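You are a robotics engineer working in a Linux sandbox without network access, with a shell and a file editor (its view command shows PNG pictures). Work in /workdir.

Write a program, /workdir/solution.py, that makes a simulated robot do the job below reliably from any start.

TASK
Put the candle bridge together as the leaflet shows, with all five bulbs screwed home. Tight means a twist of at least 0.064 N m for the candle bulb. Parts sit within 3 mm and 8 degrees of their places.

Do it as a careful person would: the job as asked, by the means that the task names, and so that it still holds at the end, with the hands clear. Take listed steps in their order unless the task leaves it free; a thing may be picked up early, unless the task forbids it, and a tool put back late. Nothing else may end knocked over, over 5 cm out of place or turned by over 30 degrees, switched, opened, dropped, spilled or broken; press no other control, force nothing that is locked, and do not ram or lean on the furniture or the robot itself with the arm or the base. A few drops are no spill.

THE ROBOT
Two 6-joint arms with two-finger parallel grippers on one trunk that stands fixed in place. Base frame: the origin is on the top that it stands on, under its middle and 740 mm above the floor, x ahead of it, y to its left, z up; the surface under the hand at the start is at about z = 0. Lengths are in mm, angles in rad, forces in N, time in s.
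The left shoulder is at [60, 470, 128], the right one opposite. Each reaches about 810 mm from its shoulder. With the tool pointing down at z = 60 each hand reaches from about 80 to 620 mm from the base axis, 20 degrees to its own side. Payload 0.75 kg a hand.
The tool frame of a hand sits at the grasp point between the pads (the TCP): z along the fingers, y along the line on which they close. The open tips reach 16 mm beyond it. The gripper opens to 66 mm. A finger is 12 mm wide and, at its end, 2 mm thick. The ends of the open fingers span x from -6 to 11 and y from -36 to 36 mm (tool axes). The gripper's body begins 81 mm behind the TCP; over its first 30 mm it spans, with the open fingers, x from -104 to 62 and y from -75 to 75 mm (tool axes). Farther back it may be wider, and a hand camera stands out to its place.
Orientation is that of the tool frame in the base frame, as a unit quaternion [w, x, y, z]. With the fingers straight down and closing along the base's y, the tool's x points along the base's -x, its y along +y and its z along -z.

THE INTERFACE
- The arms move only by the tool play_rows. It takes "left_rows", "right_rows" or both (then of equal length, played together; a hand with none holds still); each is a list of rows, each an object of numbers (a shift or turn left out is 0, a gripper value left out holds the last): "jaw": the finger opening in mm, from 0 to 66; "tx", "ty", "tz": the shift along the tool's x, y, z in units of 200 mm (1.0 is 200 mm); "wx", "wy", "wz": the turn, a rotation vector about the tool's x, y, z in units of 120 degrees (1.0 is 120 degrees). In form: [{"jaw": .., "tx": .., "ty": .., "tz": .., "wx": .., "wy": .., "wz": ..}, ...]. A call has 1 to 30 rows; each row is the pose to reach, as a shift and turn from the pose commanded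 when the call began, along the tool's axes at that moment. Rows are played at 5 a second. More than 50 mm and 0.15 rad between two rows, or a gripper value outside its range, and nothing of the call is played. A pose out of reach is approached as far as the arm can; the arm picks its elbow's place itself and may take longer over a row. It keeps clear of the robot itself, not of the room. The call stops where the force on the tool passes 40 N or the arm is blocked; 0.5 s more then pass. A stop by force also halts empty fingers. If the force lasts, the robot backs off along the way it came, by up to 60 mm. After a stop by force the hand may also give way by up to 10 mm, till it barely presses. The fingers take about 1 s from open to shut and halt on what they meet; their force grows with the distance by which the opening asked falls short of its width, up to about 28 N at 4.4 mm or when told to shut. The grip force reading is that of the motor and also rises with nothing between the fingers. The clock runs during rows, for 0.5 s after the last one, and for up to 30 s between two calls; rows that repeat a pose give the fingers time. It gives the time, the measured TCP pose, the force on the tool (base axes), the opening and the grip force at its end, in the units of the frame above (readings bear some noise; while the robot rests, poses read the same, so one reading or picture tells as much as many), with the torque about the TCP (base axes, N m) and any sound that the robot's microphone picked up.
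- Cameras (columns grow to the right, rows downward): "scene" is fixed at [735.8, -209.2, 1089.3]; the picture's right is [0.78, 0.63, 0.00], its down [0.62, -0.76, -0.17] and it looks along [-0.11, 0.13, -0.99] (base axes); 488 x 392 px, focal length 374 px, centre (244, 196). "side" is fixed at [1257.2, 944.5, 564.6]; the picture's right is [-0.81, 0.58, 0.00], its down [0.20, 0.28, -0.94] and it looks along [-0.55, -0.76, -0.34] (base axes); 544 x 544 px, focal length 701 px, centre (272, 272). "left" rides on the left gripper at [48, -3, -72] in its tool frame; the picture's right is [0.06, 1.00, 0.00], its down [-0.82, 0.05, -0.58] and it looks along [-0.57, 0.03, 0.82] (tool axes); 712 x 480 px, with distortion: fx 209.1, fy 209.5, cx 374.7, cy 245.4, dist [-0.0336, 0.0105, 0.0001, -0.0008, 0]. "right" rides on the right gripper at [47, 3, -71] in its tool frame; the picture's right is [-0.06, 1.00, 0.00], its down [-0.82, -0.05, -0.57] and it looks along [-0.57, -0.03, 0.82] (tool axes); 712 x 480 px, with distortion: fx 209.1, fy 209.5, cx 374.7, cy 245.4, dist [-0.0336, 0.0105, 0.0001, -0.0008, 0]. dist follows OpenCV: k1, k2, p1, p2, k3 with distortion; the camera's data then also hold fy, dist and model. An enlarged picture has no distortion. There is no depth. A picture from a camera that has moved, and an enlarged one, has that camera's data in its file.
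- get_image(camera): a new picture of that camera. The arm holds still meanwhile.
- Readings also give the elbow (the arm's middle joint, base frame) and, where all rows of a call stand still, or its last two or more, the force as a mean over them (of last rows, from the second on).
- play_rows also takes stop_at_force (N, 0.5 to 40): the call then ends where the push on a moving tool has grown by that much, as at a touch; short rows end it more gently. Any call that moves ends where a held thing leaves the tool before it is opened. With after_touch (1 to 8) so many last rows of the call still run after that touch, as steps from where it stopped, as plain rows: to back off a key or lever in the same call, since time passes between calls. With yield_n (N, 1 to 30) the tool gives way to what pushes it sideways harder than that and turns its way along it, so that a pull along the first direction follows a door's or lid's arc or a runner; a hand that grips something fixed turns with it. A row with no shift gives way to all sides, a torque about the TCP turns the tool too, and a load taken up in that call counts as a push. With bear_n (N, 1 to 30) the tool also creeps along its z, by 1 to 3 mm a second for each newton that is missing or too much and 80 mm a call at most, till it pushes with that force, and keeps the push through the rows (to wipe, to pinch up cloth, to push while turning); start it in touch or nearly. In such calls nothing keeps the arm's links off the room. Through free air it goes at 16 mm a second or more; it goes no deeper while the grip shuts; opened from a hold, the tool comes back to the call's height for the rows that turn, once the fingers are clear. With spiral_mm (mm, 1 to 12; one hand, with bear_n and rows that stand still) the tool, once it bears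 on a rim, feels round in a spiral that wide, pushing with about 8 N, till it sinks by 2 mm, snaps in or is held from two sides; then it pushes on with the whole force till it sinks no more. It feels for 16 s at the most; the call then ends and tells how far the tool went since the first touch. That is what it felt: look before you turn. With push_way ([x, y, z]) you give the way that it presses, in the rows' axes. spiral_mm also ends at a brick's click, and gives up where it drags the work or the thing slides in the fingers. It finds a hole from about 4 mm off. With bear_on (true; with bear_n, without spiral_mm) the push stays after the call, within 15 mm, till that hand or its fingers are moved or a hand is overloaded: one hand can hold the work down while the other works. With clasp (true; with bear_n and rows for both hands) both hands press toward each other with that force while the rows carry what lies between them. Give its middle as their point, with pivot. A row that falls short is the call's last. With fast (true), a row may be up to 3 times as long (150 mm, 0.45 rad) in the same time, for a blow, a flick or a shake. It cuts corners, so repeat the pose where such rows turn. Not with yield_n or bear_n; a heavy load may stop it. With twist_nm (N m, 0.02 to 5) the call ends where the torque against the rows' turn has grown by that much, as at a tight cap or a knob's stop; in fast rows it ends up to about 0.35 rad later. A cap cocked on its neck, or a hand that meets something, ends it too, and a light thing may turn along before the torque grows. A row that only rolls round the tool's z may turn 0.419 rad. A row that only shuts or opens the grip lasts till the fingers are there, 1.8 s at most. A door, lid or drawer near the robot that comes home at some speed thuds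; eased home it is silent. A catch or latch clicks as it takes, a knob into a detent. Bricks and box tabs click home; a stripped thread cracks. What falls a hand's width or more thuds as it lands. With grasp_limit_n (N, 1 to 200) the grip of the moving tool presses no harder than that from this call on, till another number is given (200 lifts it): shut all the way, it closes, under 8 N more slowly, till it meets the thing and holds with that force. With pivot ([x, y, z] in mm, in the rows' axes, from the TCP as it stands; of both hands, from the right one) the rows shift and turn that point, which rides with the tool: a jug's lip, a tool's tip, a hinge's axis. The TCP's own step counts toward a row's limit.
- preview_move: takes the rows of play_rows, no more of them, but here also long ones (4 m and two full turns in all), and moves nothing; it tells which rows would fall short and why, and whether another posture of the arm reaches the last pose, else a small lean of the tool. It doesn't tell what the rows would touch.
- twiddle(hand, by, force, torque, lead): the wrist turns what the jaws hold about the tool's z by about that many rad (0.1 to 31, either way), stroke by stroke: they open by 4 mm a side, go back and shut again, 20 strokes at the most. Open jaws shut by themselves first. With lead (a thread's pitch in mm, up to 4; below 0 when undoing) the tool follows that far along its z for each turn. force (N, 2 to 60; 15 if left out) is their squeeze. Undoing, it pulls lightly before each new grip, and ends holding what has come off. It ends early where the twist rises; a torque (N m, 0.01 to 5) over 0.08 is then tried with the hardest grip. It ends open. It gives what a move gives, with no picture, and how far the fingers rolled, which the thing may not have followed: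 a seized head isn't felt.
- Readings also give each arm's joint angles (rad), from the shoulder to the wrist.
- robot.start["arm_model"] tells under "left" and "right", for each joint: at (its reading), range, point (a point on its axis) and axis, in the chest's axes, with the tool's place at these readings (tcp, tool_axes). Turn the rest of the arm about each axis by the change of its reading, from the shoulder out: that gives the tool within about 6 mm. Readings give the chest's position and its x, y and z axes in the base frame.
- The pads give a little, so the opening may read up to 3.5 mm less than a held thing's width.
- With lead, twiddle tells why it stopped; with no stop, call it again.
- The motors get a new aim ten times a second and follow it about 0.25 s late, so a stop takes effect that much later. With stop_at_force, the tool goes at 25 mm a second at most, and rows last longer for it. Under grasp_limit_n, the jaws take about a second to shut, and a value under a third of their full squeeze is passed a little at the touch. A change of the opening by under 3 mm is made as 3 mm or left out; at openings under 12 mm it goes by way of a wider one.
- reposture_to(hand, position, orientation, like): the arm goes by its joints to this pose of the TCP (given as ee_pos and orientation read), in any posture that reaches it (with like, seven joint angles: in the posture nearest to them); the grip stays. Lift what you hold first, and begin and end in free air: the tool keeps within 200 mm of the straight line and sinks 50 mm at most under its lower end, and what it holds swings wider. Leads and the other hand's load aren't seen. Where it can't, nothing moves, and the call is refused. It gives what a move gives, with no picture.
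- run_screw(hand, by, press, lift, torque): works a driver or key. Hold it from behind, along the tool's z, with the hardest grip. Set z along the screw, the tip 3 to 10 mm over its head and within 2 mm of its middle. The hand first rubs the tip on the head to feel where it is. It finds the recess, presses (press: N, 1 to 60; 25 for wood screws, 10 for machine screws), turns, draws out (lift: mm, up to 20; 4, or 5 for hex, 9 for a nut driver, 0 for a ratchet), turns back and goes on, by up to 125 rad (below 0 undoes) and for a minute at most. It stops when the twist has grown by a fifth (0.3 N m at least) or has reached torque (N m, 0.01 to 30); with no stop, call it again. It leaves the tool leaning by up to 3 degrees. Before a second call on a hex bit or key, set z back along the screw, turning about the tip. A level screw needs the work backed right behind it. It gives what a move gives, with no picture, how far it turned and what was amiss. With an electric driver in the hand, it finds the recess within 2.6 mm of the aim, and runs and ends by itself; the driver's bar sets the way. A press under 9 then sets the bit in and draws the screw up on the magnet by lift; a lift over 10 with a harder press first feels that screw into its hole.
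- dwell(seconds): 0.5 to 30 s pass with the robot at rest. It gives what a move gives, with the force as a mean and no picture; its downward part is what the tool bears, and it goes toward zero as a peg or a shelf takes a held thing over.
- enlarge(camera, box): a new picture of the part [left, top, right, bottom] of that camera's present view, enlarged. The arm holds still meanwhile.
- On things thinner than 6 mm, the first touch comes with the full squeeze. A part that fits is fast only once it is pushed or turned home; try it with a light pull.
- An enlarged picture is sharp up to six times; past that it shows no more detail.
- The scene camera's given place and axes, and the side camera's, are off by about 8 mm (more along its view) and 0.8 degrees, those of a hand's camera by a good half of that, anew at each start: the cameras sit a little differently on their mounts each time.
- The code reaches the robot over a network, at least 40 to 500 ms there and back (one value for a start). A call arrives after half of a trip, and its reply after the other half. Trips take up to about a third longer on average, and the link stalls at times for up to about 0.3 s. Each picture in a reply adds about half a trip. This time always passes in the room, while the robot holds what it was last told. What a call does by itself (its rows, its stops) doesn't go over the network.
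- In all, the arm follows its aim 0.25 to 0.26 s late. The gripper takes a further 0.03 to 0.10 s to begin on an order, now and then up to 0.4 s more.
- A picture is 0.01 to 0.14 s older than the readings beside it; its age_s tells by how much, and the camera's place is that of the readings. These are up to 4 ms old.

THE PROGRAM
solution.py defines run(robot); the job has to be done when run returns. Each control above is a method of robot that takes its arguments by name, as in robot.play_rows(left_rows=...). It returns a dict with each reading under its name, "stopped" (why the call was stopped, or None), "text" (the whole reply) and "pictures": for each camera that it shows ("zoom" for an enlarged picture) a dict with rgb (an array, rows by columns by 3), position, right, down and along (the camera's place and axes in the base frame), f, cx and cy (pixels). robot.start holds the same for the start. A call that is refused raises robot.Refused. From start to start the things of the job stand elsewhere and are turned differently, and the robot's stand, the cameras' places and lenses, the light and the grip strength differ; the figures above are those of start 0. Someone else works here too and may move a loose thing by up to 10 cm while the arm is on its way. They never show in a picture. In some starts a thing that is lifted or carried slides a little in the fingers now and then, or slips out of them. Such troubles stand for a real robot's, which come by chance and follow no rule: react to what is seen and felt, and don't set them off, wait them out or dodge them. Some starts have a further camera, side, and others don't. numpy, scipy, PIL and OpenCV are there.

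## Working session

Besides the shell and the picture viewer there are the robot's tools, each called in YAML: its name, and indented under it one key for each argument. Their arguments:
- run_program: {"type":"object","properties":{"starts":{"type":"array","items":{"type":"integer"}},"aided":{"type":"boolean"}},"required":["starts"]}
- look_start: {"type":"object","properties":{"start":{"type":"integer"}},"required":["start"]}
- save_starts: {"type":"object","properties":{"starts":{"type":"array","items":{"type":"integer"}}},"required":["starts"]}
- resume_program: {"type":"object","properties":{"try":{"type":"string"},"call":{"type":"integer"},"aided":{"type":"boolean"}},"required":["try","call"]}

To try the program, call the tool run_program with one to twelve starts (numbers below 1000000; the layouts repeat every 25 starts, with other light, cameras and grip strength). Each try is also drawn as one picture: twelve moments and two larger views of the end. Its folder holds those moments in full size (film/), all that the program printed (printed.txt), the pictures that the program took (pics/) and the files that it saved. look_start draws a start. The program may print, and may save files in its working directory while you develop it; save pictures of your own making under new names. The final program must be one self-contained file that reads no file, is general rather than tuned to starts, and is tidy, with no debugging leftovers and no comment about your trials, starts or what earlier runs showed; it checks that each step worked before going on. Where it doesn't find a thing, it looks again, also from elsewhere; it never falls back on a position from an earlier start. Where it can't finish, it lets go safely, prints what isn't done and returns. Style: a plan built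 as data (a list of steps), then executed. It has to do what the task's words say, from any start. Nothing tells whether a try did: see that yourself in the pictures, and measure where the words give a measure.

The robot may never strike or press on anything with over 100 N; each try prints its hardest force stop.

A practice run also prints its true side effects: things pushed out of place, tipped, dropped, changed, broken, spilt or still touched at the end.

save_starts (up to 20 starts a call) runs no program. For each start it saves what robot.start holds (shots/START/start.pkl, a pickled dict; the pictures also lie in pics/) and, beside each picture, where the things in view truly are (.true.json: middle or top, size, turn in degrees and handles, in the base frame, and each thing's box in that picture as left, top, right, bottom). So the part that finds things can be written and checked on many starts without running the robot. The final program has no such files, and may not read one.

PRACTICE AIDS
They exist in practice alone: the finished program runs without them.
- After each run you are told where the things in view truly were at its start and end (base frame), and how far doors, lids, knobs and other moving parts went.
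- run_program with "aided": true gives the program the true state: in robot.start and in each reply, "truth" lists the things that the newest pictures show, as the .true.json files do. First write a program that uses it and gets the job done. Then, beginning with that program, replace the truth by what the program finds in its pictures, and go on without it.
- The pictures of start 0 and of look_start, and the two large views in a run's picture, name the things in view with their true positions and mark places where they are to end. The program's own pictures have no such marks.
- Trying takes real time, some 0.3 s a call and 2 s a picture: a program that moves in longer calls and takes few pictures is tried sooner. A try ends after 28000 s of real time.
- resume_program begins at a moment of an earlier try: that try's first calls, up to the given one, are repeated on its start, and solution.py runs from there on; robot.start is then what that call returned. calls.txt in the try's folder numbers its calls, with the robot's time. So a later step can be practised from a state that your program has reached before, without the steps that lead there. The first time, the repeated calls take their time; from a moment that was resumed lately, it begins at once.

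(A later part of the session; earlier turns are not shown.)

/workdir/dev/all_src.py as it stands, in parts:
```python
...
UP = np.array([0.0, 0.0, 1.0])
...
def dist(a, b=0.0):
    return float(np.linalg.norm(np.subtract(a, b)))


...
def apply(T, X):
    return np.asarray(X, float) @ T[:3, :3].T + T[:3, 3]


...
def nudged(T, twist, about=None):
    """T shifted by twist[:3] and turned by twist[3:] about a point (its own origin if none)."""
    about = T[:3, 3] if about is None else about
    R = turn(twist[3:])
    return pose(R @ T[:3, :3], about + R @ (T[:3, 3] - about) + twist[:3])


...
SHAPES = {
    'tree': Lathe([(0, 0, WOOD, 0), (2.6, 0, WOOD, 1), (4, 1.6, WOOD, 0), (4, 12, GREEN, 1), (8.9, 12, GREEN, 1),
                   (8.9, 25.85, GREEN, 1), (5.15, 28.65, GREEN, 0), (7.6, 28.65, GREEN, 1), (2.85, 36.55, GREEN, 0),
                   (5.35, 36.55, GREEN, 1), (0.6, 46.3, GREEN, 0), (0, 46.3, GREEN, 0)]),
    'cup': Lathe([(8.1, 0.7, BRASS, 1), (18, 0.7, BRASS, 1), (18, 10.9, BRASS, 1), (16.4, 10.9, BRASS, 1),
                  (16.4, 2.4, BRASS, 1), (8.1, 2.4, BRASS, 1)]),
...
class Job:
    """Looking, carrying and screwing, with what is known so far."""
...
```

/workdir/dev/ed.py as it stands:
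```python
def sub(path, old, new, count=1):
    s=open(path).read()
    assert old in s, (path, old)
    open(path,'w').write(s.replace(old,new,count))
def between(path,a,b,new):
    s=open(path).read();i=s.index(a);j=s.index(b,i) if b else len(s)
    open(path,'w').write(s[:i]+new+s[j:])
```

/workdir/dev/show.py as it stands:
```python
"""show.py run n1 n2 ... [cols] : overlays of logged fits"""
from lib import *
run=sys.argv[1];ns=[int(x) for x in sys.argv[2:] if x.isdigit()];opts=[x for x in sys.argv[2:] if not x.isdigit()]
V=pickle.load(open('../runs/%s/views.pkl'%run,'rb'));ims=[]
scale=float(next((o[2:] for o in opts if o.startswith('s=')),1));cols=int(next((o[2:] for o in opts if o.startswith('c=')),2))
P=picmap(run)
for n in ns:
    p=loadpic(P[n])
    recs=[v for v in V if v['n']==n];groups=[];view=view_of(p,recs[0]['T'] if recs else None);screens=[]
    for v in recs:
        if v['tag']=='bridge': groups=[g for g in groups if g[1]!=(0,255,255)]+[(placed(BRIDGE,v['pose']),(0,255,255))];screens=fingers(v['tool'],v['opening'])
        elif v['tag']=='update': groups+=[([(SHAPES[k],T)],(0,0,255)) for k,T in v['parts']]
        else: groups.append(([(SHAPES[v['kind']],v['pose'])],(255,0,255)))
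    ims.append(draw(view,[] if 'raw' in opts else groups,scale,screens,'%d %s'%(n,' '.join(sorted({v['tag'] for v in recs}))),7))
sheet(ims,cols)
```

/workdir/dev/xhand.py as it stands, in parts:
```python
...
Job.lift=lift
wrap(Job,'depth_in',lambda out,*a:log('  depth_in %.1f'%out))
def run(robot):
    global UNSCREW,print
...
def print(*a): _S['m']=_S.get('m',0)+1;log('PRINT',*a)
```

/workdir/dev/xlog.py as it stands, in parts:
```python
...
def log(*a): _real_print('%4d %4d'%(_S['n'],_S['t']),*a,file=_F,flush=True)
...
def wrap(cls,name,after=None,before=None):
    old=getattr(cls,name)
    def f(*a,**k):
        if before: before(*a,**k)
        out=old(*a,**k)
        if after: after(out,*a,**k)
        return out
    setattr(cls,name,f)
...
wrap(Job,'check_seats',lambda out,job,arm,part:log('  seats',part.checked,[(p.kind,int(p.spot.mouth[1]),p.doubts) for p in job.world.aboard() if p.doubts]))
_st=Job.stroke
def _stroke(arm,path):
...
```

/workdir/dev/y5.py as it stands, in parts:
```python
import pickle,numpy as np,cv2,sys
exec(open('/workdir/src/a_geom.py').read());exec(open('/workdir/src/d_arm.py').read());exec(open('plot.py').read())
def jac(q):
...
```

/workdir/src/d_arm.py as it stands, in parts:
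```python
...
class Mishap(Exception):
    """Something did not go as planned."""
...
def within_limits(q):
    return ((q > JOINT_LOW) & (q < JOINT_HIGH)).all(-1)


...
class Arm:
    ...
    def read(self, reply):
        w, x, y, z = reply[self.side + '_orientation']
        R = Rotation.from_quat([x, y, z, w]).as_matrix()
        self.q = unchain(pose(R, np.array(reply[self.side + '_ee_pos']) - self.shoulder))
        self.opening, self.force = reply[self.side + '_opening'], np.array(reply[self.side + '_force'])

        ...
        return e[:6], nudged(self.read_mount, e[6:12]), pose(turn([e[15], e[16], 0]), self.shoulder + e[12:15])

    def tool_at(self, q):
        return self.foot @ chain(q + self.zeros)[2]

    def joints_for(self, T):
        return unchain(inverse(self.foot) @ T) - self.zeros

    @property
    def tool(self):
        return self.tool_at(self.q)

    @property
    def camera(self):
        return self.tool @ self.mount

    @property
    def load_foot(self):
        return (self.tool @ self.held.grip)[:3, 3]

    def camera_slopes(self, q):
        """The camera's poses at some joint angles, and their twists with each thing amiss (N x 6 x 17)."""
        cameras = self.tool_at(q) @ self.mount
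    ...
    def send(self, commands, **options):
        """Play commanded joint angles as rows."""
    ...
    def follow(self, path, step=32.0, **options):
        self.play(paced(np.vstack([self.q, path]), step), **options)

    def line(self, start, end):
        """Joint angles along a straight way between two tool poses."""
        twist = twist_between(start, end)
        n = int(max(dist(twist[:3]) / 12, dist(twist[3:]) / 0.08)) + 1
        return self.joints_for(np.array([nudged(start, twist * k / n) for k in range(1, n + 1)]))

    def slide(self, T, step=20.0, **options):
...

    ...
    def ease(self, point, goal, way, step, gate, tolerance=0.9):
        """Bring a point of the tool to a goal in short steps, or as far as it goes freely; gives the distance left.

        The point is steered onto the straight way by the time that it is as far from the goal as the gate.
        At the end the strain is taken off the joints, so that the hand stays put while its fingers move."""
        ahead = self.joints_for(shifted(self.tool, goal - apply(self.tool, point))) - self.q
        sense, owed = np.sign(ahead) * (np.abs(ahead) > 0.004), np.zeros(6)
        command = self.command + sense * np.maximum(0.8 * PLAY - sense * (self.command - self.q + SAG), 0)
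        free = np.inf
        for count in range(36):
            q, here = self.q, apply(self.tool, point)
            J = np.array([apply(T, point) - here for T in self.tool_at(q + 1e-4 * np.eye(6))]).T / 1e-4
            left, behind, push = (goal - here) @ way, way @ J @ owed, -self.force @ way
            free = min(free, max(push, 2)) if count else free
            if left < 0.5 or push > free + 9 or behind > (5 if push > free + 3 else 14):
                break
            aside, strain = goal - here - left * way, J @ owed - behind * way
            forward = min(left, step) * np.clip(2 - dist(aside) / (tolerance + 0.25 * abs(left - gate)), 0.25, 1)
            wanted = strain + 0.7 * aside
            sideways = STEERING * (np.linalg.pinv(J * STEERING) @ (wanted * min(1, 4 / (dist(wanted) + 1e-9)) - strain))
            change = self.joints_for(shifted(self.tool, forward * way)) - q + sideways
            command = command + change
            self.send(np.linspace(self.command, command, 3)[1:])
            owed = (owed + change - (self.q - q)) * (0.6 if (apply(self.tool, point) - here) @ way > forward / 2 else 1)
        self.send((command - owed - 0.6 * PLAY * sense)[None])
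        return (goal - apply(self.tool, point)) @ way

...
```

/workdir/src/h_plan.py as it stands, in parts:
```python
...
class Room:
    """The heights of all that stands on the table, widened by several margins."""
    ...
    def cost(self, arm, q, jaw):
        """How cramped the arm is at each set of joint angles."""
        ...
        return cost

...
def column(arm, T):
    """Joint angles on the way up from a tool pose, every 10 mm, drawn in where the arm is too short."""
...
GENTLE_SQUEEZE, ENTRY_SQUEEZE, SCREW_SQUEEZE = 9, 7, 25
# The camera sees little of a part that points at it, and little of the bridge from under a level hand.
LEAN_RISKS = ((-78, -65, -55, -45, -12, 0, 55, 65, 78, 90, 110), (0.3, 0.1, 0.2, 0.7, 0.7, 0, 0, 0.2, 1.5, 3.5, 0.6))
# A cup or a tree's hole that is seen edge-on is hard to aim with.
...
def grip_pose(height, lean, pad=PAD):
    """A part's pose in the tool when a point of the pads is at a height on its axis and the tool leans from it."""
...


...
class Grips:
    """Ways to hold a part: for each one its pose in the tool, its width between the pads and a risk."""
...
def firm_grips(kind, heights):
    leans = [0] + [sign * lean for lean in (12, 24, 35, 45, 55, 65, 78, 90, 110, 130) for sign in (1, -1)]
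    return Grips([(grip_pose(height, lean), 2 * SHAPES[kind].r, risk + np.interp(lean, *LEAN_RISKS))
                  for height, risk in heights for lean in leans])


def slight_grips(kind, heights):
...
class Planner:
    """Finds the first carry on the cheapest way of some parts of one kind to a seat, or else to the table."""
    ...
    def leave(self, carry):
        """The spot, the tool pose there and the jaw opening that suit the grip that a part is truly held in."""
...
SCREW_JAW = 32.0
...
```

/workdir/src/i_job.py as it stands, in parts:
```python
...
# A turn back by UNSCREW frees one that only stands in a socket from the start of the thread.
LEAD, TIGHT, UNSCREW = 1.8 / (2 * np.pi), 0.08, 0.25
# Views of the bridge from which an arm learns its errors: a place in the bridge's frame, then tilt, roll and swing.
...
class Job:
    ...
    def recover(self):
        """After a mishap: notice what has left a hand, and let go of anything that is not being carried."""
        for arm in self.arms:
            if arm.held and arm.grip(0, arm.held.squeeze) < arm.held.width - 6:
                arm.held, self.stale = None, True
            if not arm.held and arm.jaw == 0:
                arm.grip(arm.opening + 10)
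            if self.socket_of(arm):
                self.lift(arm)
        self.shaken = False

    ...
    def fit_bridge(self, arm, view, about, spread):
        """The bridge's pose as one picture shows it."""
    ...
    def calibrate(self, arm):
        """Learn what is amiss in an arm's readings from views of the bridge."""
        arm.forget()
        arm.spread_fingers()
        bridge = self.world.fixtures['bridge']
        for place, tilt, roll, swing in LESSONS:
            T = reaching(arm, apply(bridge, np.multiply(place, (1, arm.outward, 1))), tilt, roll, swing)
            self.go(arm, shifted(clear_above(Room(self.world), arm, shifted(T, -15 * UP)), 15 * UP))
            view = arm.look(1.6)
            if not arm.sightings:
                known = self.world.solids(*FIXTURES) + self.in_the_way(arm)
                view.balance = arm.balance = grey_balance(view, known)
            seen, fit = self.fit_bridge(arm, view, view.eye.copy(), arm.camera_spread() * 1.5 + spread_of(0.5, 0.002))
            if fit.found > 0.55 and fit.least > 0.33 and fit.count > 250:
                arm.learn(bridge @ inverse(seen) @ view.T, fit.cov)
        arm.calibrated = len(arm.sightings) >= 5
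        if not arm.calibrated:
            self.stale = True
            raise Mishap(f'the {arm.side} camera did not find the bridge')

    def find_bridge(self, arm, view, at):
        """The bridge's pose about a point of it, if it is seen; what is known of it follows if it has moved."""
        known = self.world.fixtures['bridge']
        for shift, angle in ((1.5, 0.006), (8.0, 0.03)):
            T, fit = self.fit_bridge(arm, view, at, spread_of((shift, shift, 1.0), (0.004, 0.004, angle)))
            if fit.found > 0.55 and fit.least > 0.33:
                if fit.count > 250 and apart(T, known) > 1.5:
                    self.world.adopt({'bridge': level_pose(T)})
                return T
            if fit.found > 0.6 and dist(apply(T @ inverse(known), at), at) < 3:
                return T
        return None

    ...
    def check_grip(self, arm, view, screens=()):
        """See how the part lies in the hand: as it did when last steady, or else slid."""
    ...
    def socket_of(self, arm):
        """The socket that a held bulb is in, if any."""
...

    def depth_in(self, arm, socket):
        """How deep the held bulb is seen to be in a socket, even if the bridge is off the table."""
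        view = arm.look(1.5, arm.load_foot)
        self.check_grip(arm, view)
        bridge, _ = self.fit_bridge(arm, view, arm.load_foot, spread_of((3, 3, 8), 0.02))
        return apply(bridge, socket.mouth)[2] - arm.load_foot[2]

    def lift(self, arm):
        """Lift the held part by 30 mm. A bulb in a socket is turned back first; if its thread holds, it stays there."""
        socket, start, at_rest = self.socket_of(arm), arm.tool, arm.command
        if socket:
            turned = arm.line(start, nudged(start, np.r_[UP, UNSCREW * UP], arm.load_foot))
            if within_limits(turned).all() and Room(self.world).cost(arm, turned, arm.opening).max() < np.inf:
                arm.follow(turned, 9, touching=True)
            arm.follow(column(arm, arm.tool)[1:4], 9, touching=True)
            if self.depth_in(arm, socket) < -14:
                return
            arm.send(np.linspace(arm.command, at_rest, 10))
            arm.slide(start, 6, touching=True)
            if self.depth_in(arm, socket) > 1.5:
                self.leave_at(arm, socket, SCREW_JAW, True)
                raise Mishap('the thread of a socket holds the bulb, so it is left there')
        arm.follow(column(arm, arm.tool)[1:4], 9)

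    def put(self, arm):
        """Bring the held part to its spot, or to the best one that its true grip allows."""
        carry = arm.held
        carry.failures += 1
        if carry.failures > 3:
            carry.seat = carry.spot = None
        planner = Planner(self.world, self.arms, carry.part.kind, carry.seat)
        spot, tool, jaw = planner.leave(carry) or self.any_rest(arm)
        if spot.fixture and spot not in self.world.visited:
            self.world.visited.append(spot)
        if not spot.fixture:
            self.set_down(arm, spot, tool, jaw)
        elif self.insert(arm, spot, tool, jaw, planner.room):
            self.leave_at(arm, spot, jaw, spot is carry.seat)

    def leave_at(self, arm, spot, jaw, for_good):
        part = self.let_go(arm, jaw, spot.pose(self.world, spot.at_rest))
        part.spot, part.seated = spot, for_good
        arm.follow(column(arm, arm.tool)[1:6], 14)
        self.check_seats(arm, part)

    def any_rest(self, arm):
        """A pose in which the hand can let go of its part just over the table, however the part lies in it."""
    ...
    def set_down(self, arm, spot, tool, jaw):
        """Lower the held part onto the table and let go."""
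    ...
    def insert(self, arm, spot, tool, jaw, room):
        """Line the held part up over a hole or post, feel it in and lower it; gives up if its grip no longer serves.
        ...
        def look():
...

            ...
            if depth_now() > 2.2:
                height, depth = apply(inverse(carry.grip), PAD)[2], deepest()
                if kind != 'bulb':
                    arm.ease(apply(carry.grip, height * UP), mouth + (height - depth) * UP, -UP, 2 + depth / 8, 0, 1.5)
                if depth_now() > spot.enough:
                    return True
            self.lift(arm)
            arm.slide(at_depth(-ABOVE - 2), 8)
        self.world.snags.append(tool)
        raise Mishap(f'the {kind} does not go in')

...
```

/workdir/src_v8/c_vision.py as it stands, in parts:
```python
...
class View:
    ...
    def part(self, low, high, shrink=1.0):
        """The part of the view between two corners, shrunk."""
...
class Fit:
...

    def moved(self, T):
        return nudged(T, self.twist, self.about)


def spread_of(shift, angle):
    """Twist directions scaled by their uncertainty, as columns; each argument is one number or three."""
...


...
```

```bash
cd /workdir/dev; grep -E "TAKE|INSERT|SETDOWN|PRINT" ../runs/044_start420/log.txt | awk '$1>530 && $1<760' | cut -c1-150; python3 show.py 044_start420 554 555 c=2 s=0.8
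```

```text
 538  772 TAKE right sleeve [ 496.  -374.3   42. ] tilt0 h48/65 jaw35 > bridge[-20 165] 4.0 cpu67
 552  794 INSERT sleeve bridge[-20 165] h48/65 jaw35 q [ 0.9  0.9  0.9  1.   0.4 -1.1]
 555  801 PRINT Trouble while trying to put a sleeve in place 5: the bridge is not where it was
 556  803 INSERT sleeve bridge[-20 165] h48/65 jaw35 q [ 0.9  0.9  0.9  0.9  0.4 -1.1]
 559  804 PRINT Trouble while trying to put a sleeve in place 5: the bridge is not where it was
 576  813 INSERT sleeve bridge[-20 165] h48/64 jaw35 q [ 0.9  0.9  0.9  0.9  0.4 -1. ]
 580  831 PRINT Trouble while trying to put a sleeve in place 5: the bridge is not where it was
 597  840 SETDOWN sleeve table[ 460 -560] h48/64
 608  868 TAKE right sleeve [ 460. -560.   30.] tilt0 h48/65 jaw35 > bridge[-20 165] 4.0 cpu87
 622  885 INSERT sleeve bridge[-20 165] h46/64 jaw35 q [ 0.9  0.9  0.9  0.9  0.5 -1. ]
 650  919 TAKE right sleeve [ 587.2 -378.3   42. ] tilt0 h48/45 jaw35 > bridge[-20  82] 2.5 cpu91
 665  944 INSERT sleeve bridge[-20  82] h47/45 jaw35 q [ 1.   0.6  1.1 -0.   0.6 -0. ]
 688  972 TAKE right sleeve [ 414.  -302.4   42. ] tilt0 h48/35 jaw35 > bridge[-20   0] 2.3 cpu95
 702  991 INSERT sleeve bridge[-20   0] h48/35 jaw35 q [ 0.9  0.5  1.2  0.   0.9 -0. ]
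 727 1019 TAKE right sleeve [ 395.5 -376.2   42. ] tilt0 h48/24 jaw35 > bridge[-20 -82] 2.1 cpu98
 740 1037 INSERT sleeve bridge[-20 -82] h48/24 jaw35 q [ 0.8  0.4  1.4 -0.   1.   0. ]
```

View /workdir/m.png

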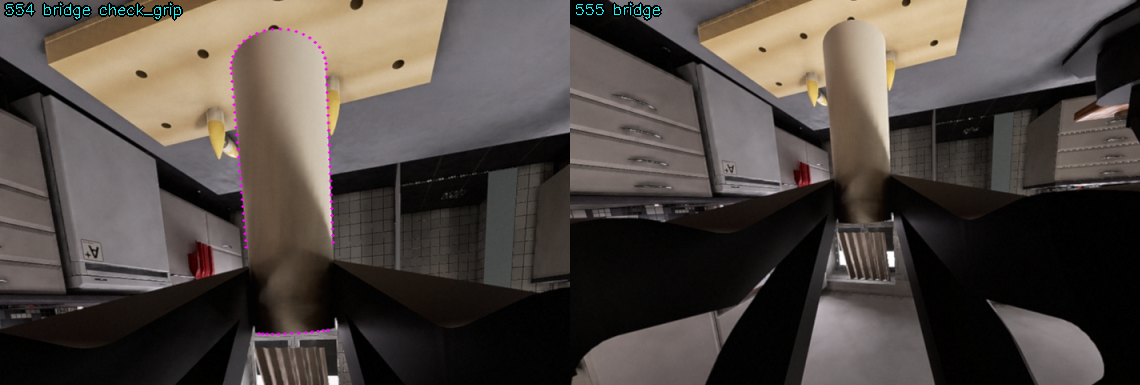

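```bash
cd /workdir/dev; W=190 ./L 044_start400 1276 1300 | grep -v "check_seats" | cut -c1-200; echo; W=190 ./L 044_start408 344 368 | grep -v "check_seats\|^ *[0-9]* [0-9]* *\(tree\|sleeve\|bulb\) " | cut -c1-200; grep " cup " ../runs/044_start408/log.txt | head -5
```

```text
1276 1930 bridge n422 f0.87 l0.65 [1.9 0.2 1.8] [-0.1 1. -0. ]
1276 1930 bulb_depth bulb n82 f0.81 l0.71 [-1.4 -0.3 1.1] 0.8
1276 1930 depth 11.23 [453.8 75.6 133.7]
1278 1932 bridge n268 f0.86 l0.82 [ 0.3 -0.7 0.3] [0.3 0.1 0.1]
1278 1932 seats True []
1278 1932 TAKE left bulb [653.8 203.8 9.2] tilt90 h23/-90r-15 jaw25 > bridge[-20 165] 7.0 cpu120
1280 1938 update [('bulb', [654, 202, 9], 90, 0.82)]
1280 1938 pinpoint bulb n59 f0.80 l0.65 [-0. -0.3 0. ] 3.8 [654.1 202.6 9.2] tilt86
1282 1940 pinpoint bulb n118 f0.10 l0.01 [ 0.1 -0.5 -0.3] 1.3 [653.9 202. 9.8] tilt85
1282 1940 TAKE left bulb [653.9 202.5 10.1] tilt86 h23/-90r-15 jaw25 > bridge[-20 165] 6.8 cpu121
1284 1942 update []
1284 1942 pinpoint bulb n59 f0.09 l0.01 [0.1 1.3 0.5] 6.9 [653.9 203.8 10.5] tilt89
1284 1942 PRINT Trouble while trying to put a bulb in place 5: a bulb is not where it was
1298 1947 aboard 18
1298 1947 SURVEY {'bridge': ([476.0, -6.0], 1.4), 'rack': ([531.0, -342.0], 0.4), 'stand': ([542.0, 323.0], -1.2), 'leaflet': ([269.0, 19.0], -1.2), 'edge': ([744.0, 0.0], 0.0)} [0, 0, 0, 1]
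1298 1947 TAKE left bulb [567.7 160.4 9.2] tilt90 h17/-65 jaw32 > bridge[-20 165] 2.7 cpu125
1300 1958 update [('bulb', [567, 161, 9], 90, 0.8)]
1300 1958 pinpoint bulb n63 f0.81 l0.72 [-0.1 0. 0.3] 0.9 [567. 161.2 9.5] tilt89

 345 555 update [('cup', [584, -28, 5], 0, 0.51)]
 345 555 pinpoint cup n131 f0.48 l0.44 [ 0.8 -1.3 -1.5] 2.7 [585.1 -29.7 3.6] tilt2
 347 558 pinpoint cup n328 f0.04 l0.02 [-2.1 2. -1.3] 0.9 [582.5 -26.1 3.8] tilt0
 347 558 TAKE left cup [584.5 -28.1 5.1] tilt0 h9/45 jaw50 > bridge[-20 165] 4.8 cpu46
 349 561 update [('cup', [628, 14, 5], 0, 0.5)]
 349 561 pinpoint cup n132 f0.05 l0.02 [-3.6 0.3 -1.8] 7.0 [581. -27.8 3.3] tilt7
 349 561 PRINT Trouble while trying to put a cup in place 5: a cup is not where it was
 349 561 TAKE left cup [628.3 14.2 5.8] tilt0 h9/45 jaw50 > bridge[-20 165] 3.3 cpu47
 351 565 update [('cup', [628, 14, 5], 0, 0.55)]
 351 565 pinpoint cup n129 f0.73 l0.61 [ 0.4 -0.1 -0.3] 0.5 [629.3 14.1 5.5] tilt0
 353 568 pinpoint cup n319 f0.79 l0.70 [-0.5 0. 0.5] 0.2 [628.8 14.1 6. ] tilt0
 360 576 ease 18.4/0.5/2/0 13.3/0.6/2/0 8.2/0.5/1/0 2.7/0.1/2/1 -0.2/0.2/2/0 -0.8/1.5/1/2 miss [-1.3 -0.9 -0.8] F [-2.3, 1.6, 1.4]
 361 578 grip 0 33.6 Tq [0.08, 0.08, -0.04] F [-1.7, 1.4, 1.7]
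 363 580 check_grip cup True n187/0.65 n196/0.73 [-1.6 0.1 -0.6] 0.4
 363 580 INSERT cup bridge[-20 165] h10/45 jaw50 q [-0.4 0.6 1.2 -0.8 1.6 1.9]
 365 584 check_grip cup True n146/0.76 n147/0.76 [0.2 0.4 0.1] 0.3
 365 584 bridge n655 f0.78 l0.68 [-0.4 -0.2 -0.1] [ 0. -0. -0.]
 367 587 check_grip cup True n141/0.77 n137/0.76 [-0.1 -0.2 -0.1] 0.2
 367 587 bridge n642 f0.76 l0.60 [-0.4 0. 0.1] [-0.1 0. 0. ]
  16    9      cup [ 607. -323.   18.] tilt1 0.65
  16    9      cup [ 528. -304.   18.] tilt0 0.58
  16    9      cup [ 465. -304.   18.] tilt3 0.57
  16    9      cup [ 672. -264.   18.] tilt0 0.56
  16    9      cup [ 360. -302.   14.] tilt31 0.46
```

```bash
cd /workdir/dev; cat > k4.py <<'EOF'
import re,glob,numpy as np
M=[]
for d in sorted(glob.glob('../runs/03[56]_*')+glob.glob('../runs/044_*')):
    for l in open(d+'/log.txt'):
        if ' ease ' in l:
            e=[[float(x) for x in t.split('/')] for t in re.findall(r'-?[\d.]+/[\d.]+/-?\d+/\d+',l)]
            if e: M.append((max(x[1] for x in e),d[8:],l.strip()[:260]))
M.sort(reverse=True);print(len(M),np.percentile([m[0] for m in M],[50,90,99]))
for m in M[:6]: print(m)
EOF
python3 k4.py
```

```text
1893 [1.2 2.  3. ]
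(5.4, '044_start406', '518  848     ease 4.3/0.4/1/10 3.1/0.7/1/9 3.2/1.2/3/9 3.4/3.0/1/0 3.1/3.7/3/1 2.8/5.3/5/4 3.0/5.4/0/4 miss [4.6 2.9 3. ] F [-4.5, -1.9, -0.2]')
(4.0, '036_start315', '893 1265     ease 17.8/2.9/0/0 15.4/4.0/1/2 8.8/2.7/2/11 3.5/1.2/-1/6 3.7/1.4/1/8 2.8/2.4/0/5 0.8/1.5/0/0 -0.7/1.4/1/2 -0.9/0.5/0/0 miss [ 0.4 -0.5 -0.8] F [0.4, 0.3, -0.1]')
(3.8, '044_start400', '610  821     ease 16.6/0.2/1/1 12.2/1.6/0/0 7.0/1.6/1/0 -1.2/3.8/2/7 -0.9/3.5/0/0 miss [-3.2  0.4 -1.6] F [1.0, 0.0, -0.1]')
(3.7, '044_start406', '755 1211     ease 11.1/1.2/2/1 6.4/2.6/1/2 6.1/3.7/0/2 5.7/1.7/0/1 5.1/1.6/1/0 0.6/1.3/1/1 0.5/1.2/2/3 0.5/1.0/2/6 0.6/0.9/-1/2 miss [-0.5  0.7  0.6] F [-2.1, 1.7, -1.0]')
(3.7, '044_start404', '291  410     ease 11.6/0.0/0/6 11.4/2.5/1/3 11.2/3.2/0/0 10.2/3.6/2/2 10.1/3.7/1/1 9.2/3.0/0/4 9.0/2.6/1/1 8.8/2.5/2/0 8.2/2.4/1/2 5.7/0.9/1/1 5.5/1.2/1/0 5.2/1.4/3/3 5.3/0.6/3/5 5.2/0.6/7/4 5.4/1.7/0/0 miss [-1.6  0.6  5.4] F [-0.9, 0.1, 0.3]')
(3.5, '044_start405', '891 1656     ease 9.3/3.5/0/5 9.6/0.4/2/3 8.6/0.6/1/3 7.7/0.6/2/2 5.5/0.6/0/1 4.5/0.6/2/1 3.4/0.5/3/1 0.0/0.6/3/2 0.0/0.6/1/3 miss [-0.5  0.2  0. ] F [-2.1, 3.2, 1.9]')
```

```bash
cd /workdir/src; cat > /tmp/e.py <<'EOF'
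exec(open('/workdir/dev/ed.py').read())
sub('c_vision.py','''    def moved(self, T):
        return nudged(T, self.twist, self.about)
''','''    @property
    def is_good(self):
        return self.found > 0.55 and self.least > 0.33

    def moved(self, T):
        return nudged(T, self.twist, self.about)
''')
sub('i_job.py','if fit.found > 0.55 and fit.least > 0.33 and fit.count > 250:','if fit.is_good and fit.count > 250:')
sub('i_job.py','if fit.found > 0.55 and fit.least > 0.33:','if fit.is_good:')
between('i_job.py','    def depth_in(self, arm, socket):','    def leave_at(','''    def depth_in(self, arm, socket):
        """How deep the held bulb is in a socket, even of a lifted bridge; in doubt it is taken to be in there."""
        view = arm.look(1.5, arm.load_foot)
        self.check_grip(arm, view)
        bridge, fit = self.fit_bridge(arm, view, arm.load_foot, spread_of((3, 3, 5), 0.02))
        return apply(bridge, socket.mouth)[2] - arm.load_foot[2] if fit.is_good else socket.let_go

    def lift(self, arm):
        if socket := self.socket_of(arm):
            self.draw_out(arm, socket)
        else:
            arm.follow(column(arm, arm.tool)[1:4], 9)

    def draw_out(self, arm, socket):
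        """Turn a held bulb back and lift it from a socket. If the thread holds it, it is set back and left there."""
        start, at_rest = arm.tool, arm.command
        turned = arm.line(start, nudged(start, np.r_[UP, UNSCREW * UP], arm.load_foot))
        can_turn = within_limits(turned).all() and Room(self.world).cost(arm, turned, arm.opening).max() < np.inf
        for _ in range(3):
            if can_turn:
                arm.follow(turned, 9, touching=True)
            arm.follow(column(arm, arm.tool)[1:4], 9, touching=True)
            if self.depth_in(arm, socket) < -12:
                return
            arm.send(np.linspace(arm.command, at_rest, 10))
            arm.slide(start, 6, touching=True)
            if self.depth_in(arm, socket) > 1.5:
                break
        self.leave_at(arm, socket, SCREW_JAW, True)
        raise Mishap('the thread of a socket holds the bulb, so it is left there')

    def put(self, arm):
        """Bring the held part to its spot, or to the best one that its true grip allows."""
        carry = arm.held
        carry.failures += 1
        if carry.failures > 3:
            carry.seat = carry.spot = None
        planner = Planner(self.world, self.arms, carry.part.kind, carry.seat)
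        spot, tool, jaw = planner.leave(carry) or self.any_rest(arm)
        if spot.fixture and spot not in self.world.visited:
            self.world.visited.append(spot)
        try:
            if not spot.fixture:
                self.set_down(arm, spot, tool, jaw)
            elif self.insert(arm, spot, tool, jaw, planner.room):
                self.leave_at(arm, spot, jaw, spot is carry.seat)
        except Mishap:
            self.world.snags.append(tool)
            raise

''')
sub('i_job.py','''        self.world.snags.append(tool)
        raise Mishap(f'the {kind} does not go in')''','''        raise Mishap(f'the {kind} does not go in')''')
sub('i_job.py','''            if self.socket_of(arm):
                self.lift(arm)
''','''            if socket := self.socket_of(arm):
                self.draw_out(arm, socket)
''')
sub('i_job.py','0.08, 0.25','0.08, 0.3')
sub('d_arm.py','''            if left < 0.5 or push > free + 9 or behind > (5 if push > free + 3 else 14):
                break
            aside, strain = goal - here - left * way, J @ owed - behind * way
''','''            aside, strain = goal - here - left * way, J @ owed - behind * way
            if left < 0.5 or dist(aside) > 9 or push > free + 9 or behind > (5 if push > free + 3 else 14):
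                break
''')
sub('h_plan.py','''# The camera sees little of a part that points at it, and little of the bridge from under a level hand.
''','''# The camera sees little of a part that points at it, and from under a level hand little of the bridge, the less the
# higher up the part is held.
''')
sub('h_plan.py','''    return Grips([(grip_pose(height, lean), 2 * SHAPES[kind].r, risk + np.interp(lean, *LEAN_RISKS))
                  for height, risk in heights for lean in leans])
''','''    return Grips([(grip_pose(height, lean), 2 * SHAPES[kind].r,
                   risk + np.interp(lean + 12 * (height > 40 and 60 < lean < 80), *LEAN_RISKS))
                  for height, risk in heights for lean in leans])
''')
EOF
python3 /tmp/e.py; cd ../dev; python3 lint.py; grep -hE "INSERT sleeve" ../runs/03[56]_*/log.txt ../runs/044*/log.txt | grep -oE "h[0-9]+/-?[0-9]+" | awk -F'[h/]' '{printf "h%d/%d\n", ($2>40?48:30), int(($3+5)/10)*10}' | sort | uniq -c
```

```text
unused arg hides eye
unused arg outline eye
      2 h30/60
      1 h48/-50
      2 h48/-60
      1 h48/-70
     16 h48/0
      9 h48/10
     21 h48/20
     22 h48/40
     27 h48/50
     14 h48/60
      8 h48/70
```

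```bash
cd /workdir/src; cat > /tmp/e.py <<'EOF'
exec(open('/workdir/dev/ed.py').read())
sub('h_plan.py','risk + np.interp(lean + 12 * (height > 40 and 60 < lean < 80), *LEAN_RISKS))','risk + np.interp(lean, *LEAN_RISKS) + 1.2 * (height > 40 and 60 < lean < 100))')
sub('../dev/xlog.py',"_st=Job.stroke","wrap(Job,'depth_in',lambda out,*a:log('  depth_in %.1f'%out))\n_st=Job.stroke")
sub('../dev/xhand.py',"\nwrap(Job,'depth_in',lambda out,*a:log('  depth_in %.1f'%out))","")
EOF
python3 /tmp/e.py; cd ../dev; python3 lint.py; time python3 v1.py 044_start410 2>&1 | tail -8; rm -rf ../src_v9; cp -r ../src ../src_v9; python3 build.py xlog.py; python3 -m pyflakes all_src.py 2>&1 | head
```

```text
unused arg hides eye
unused arg outline eye
044_start410 [4, 5, 5, 5] [423.61 -52.59]
   tree ('left', np.float64(5.2), array([507.81, 158.26,  23.15]))
   cup ('right', np.float64(3.3), array([ 624.08, -376.44,   17.8 ]))
   sleeve ('right', np.float64(2.2), array([ 405.08, -280.21,   34.7 ]))
   bulb ('left', np.float64(5.3), array([622.68, 231.61,  28.05]))
30
2752 lines
python3.13: No module named pyflakes
real	0m10.799s
user	0m9.981s
sys	0m0.748s
```

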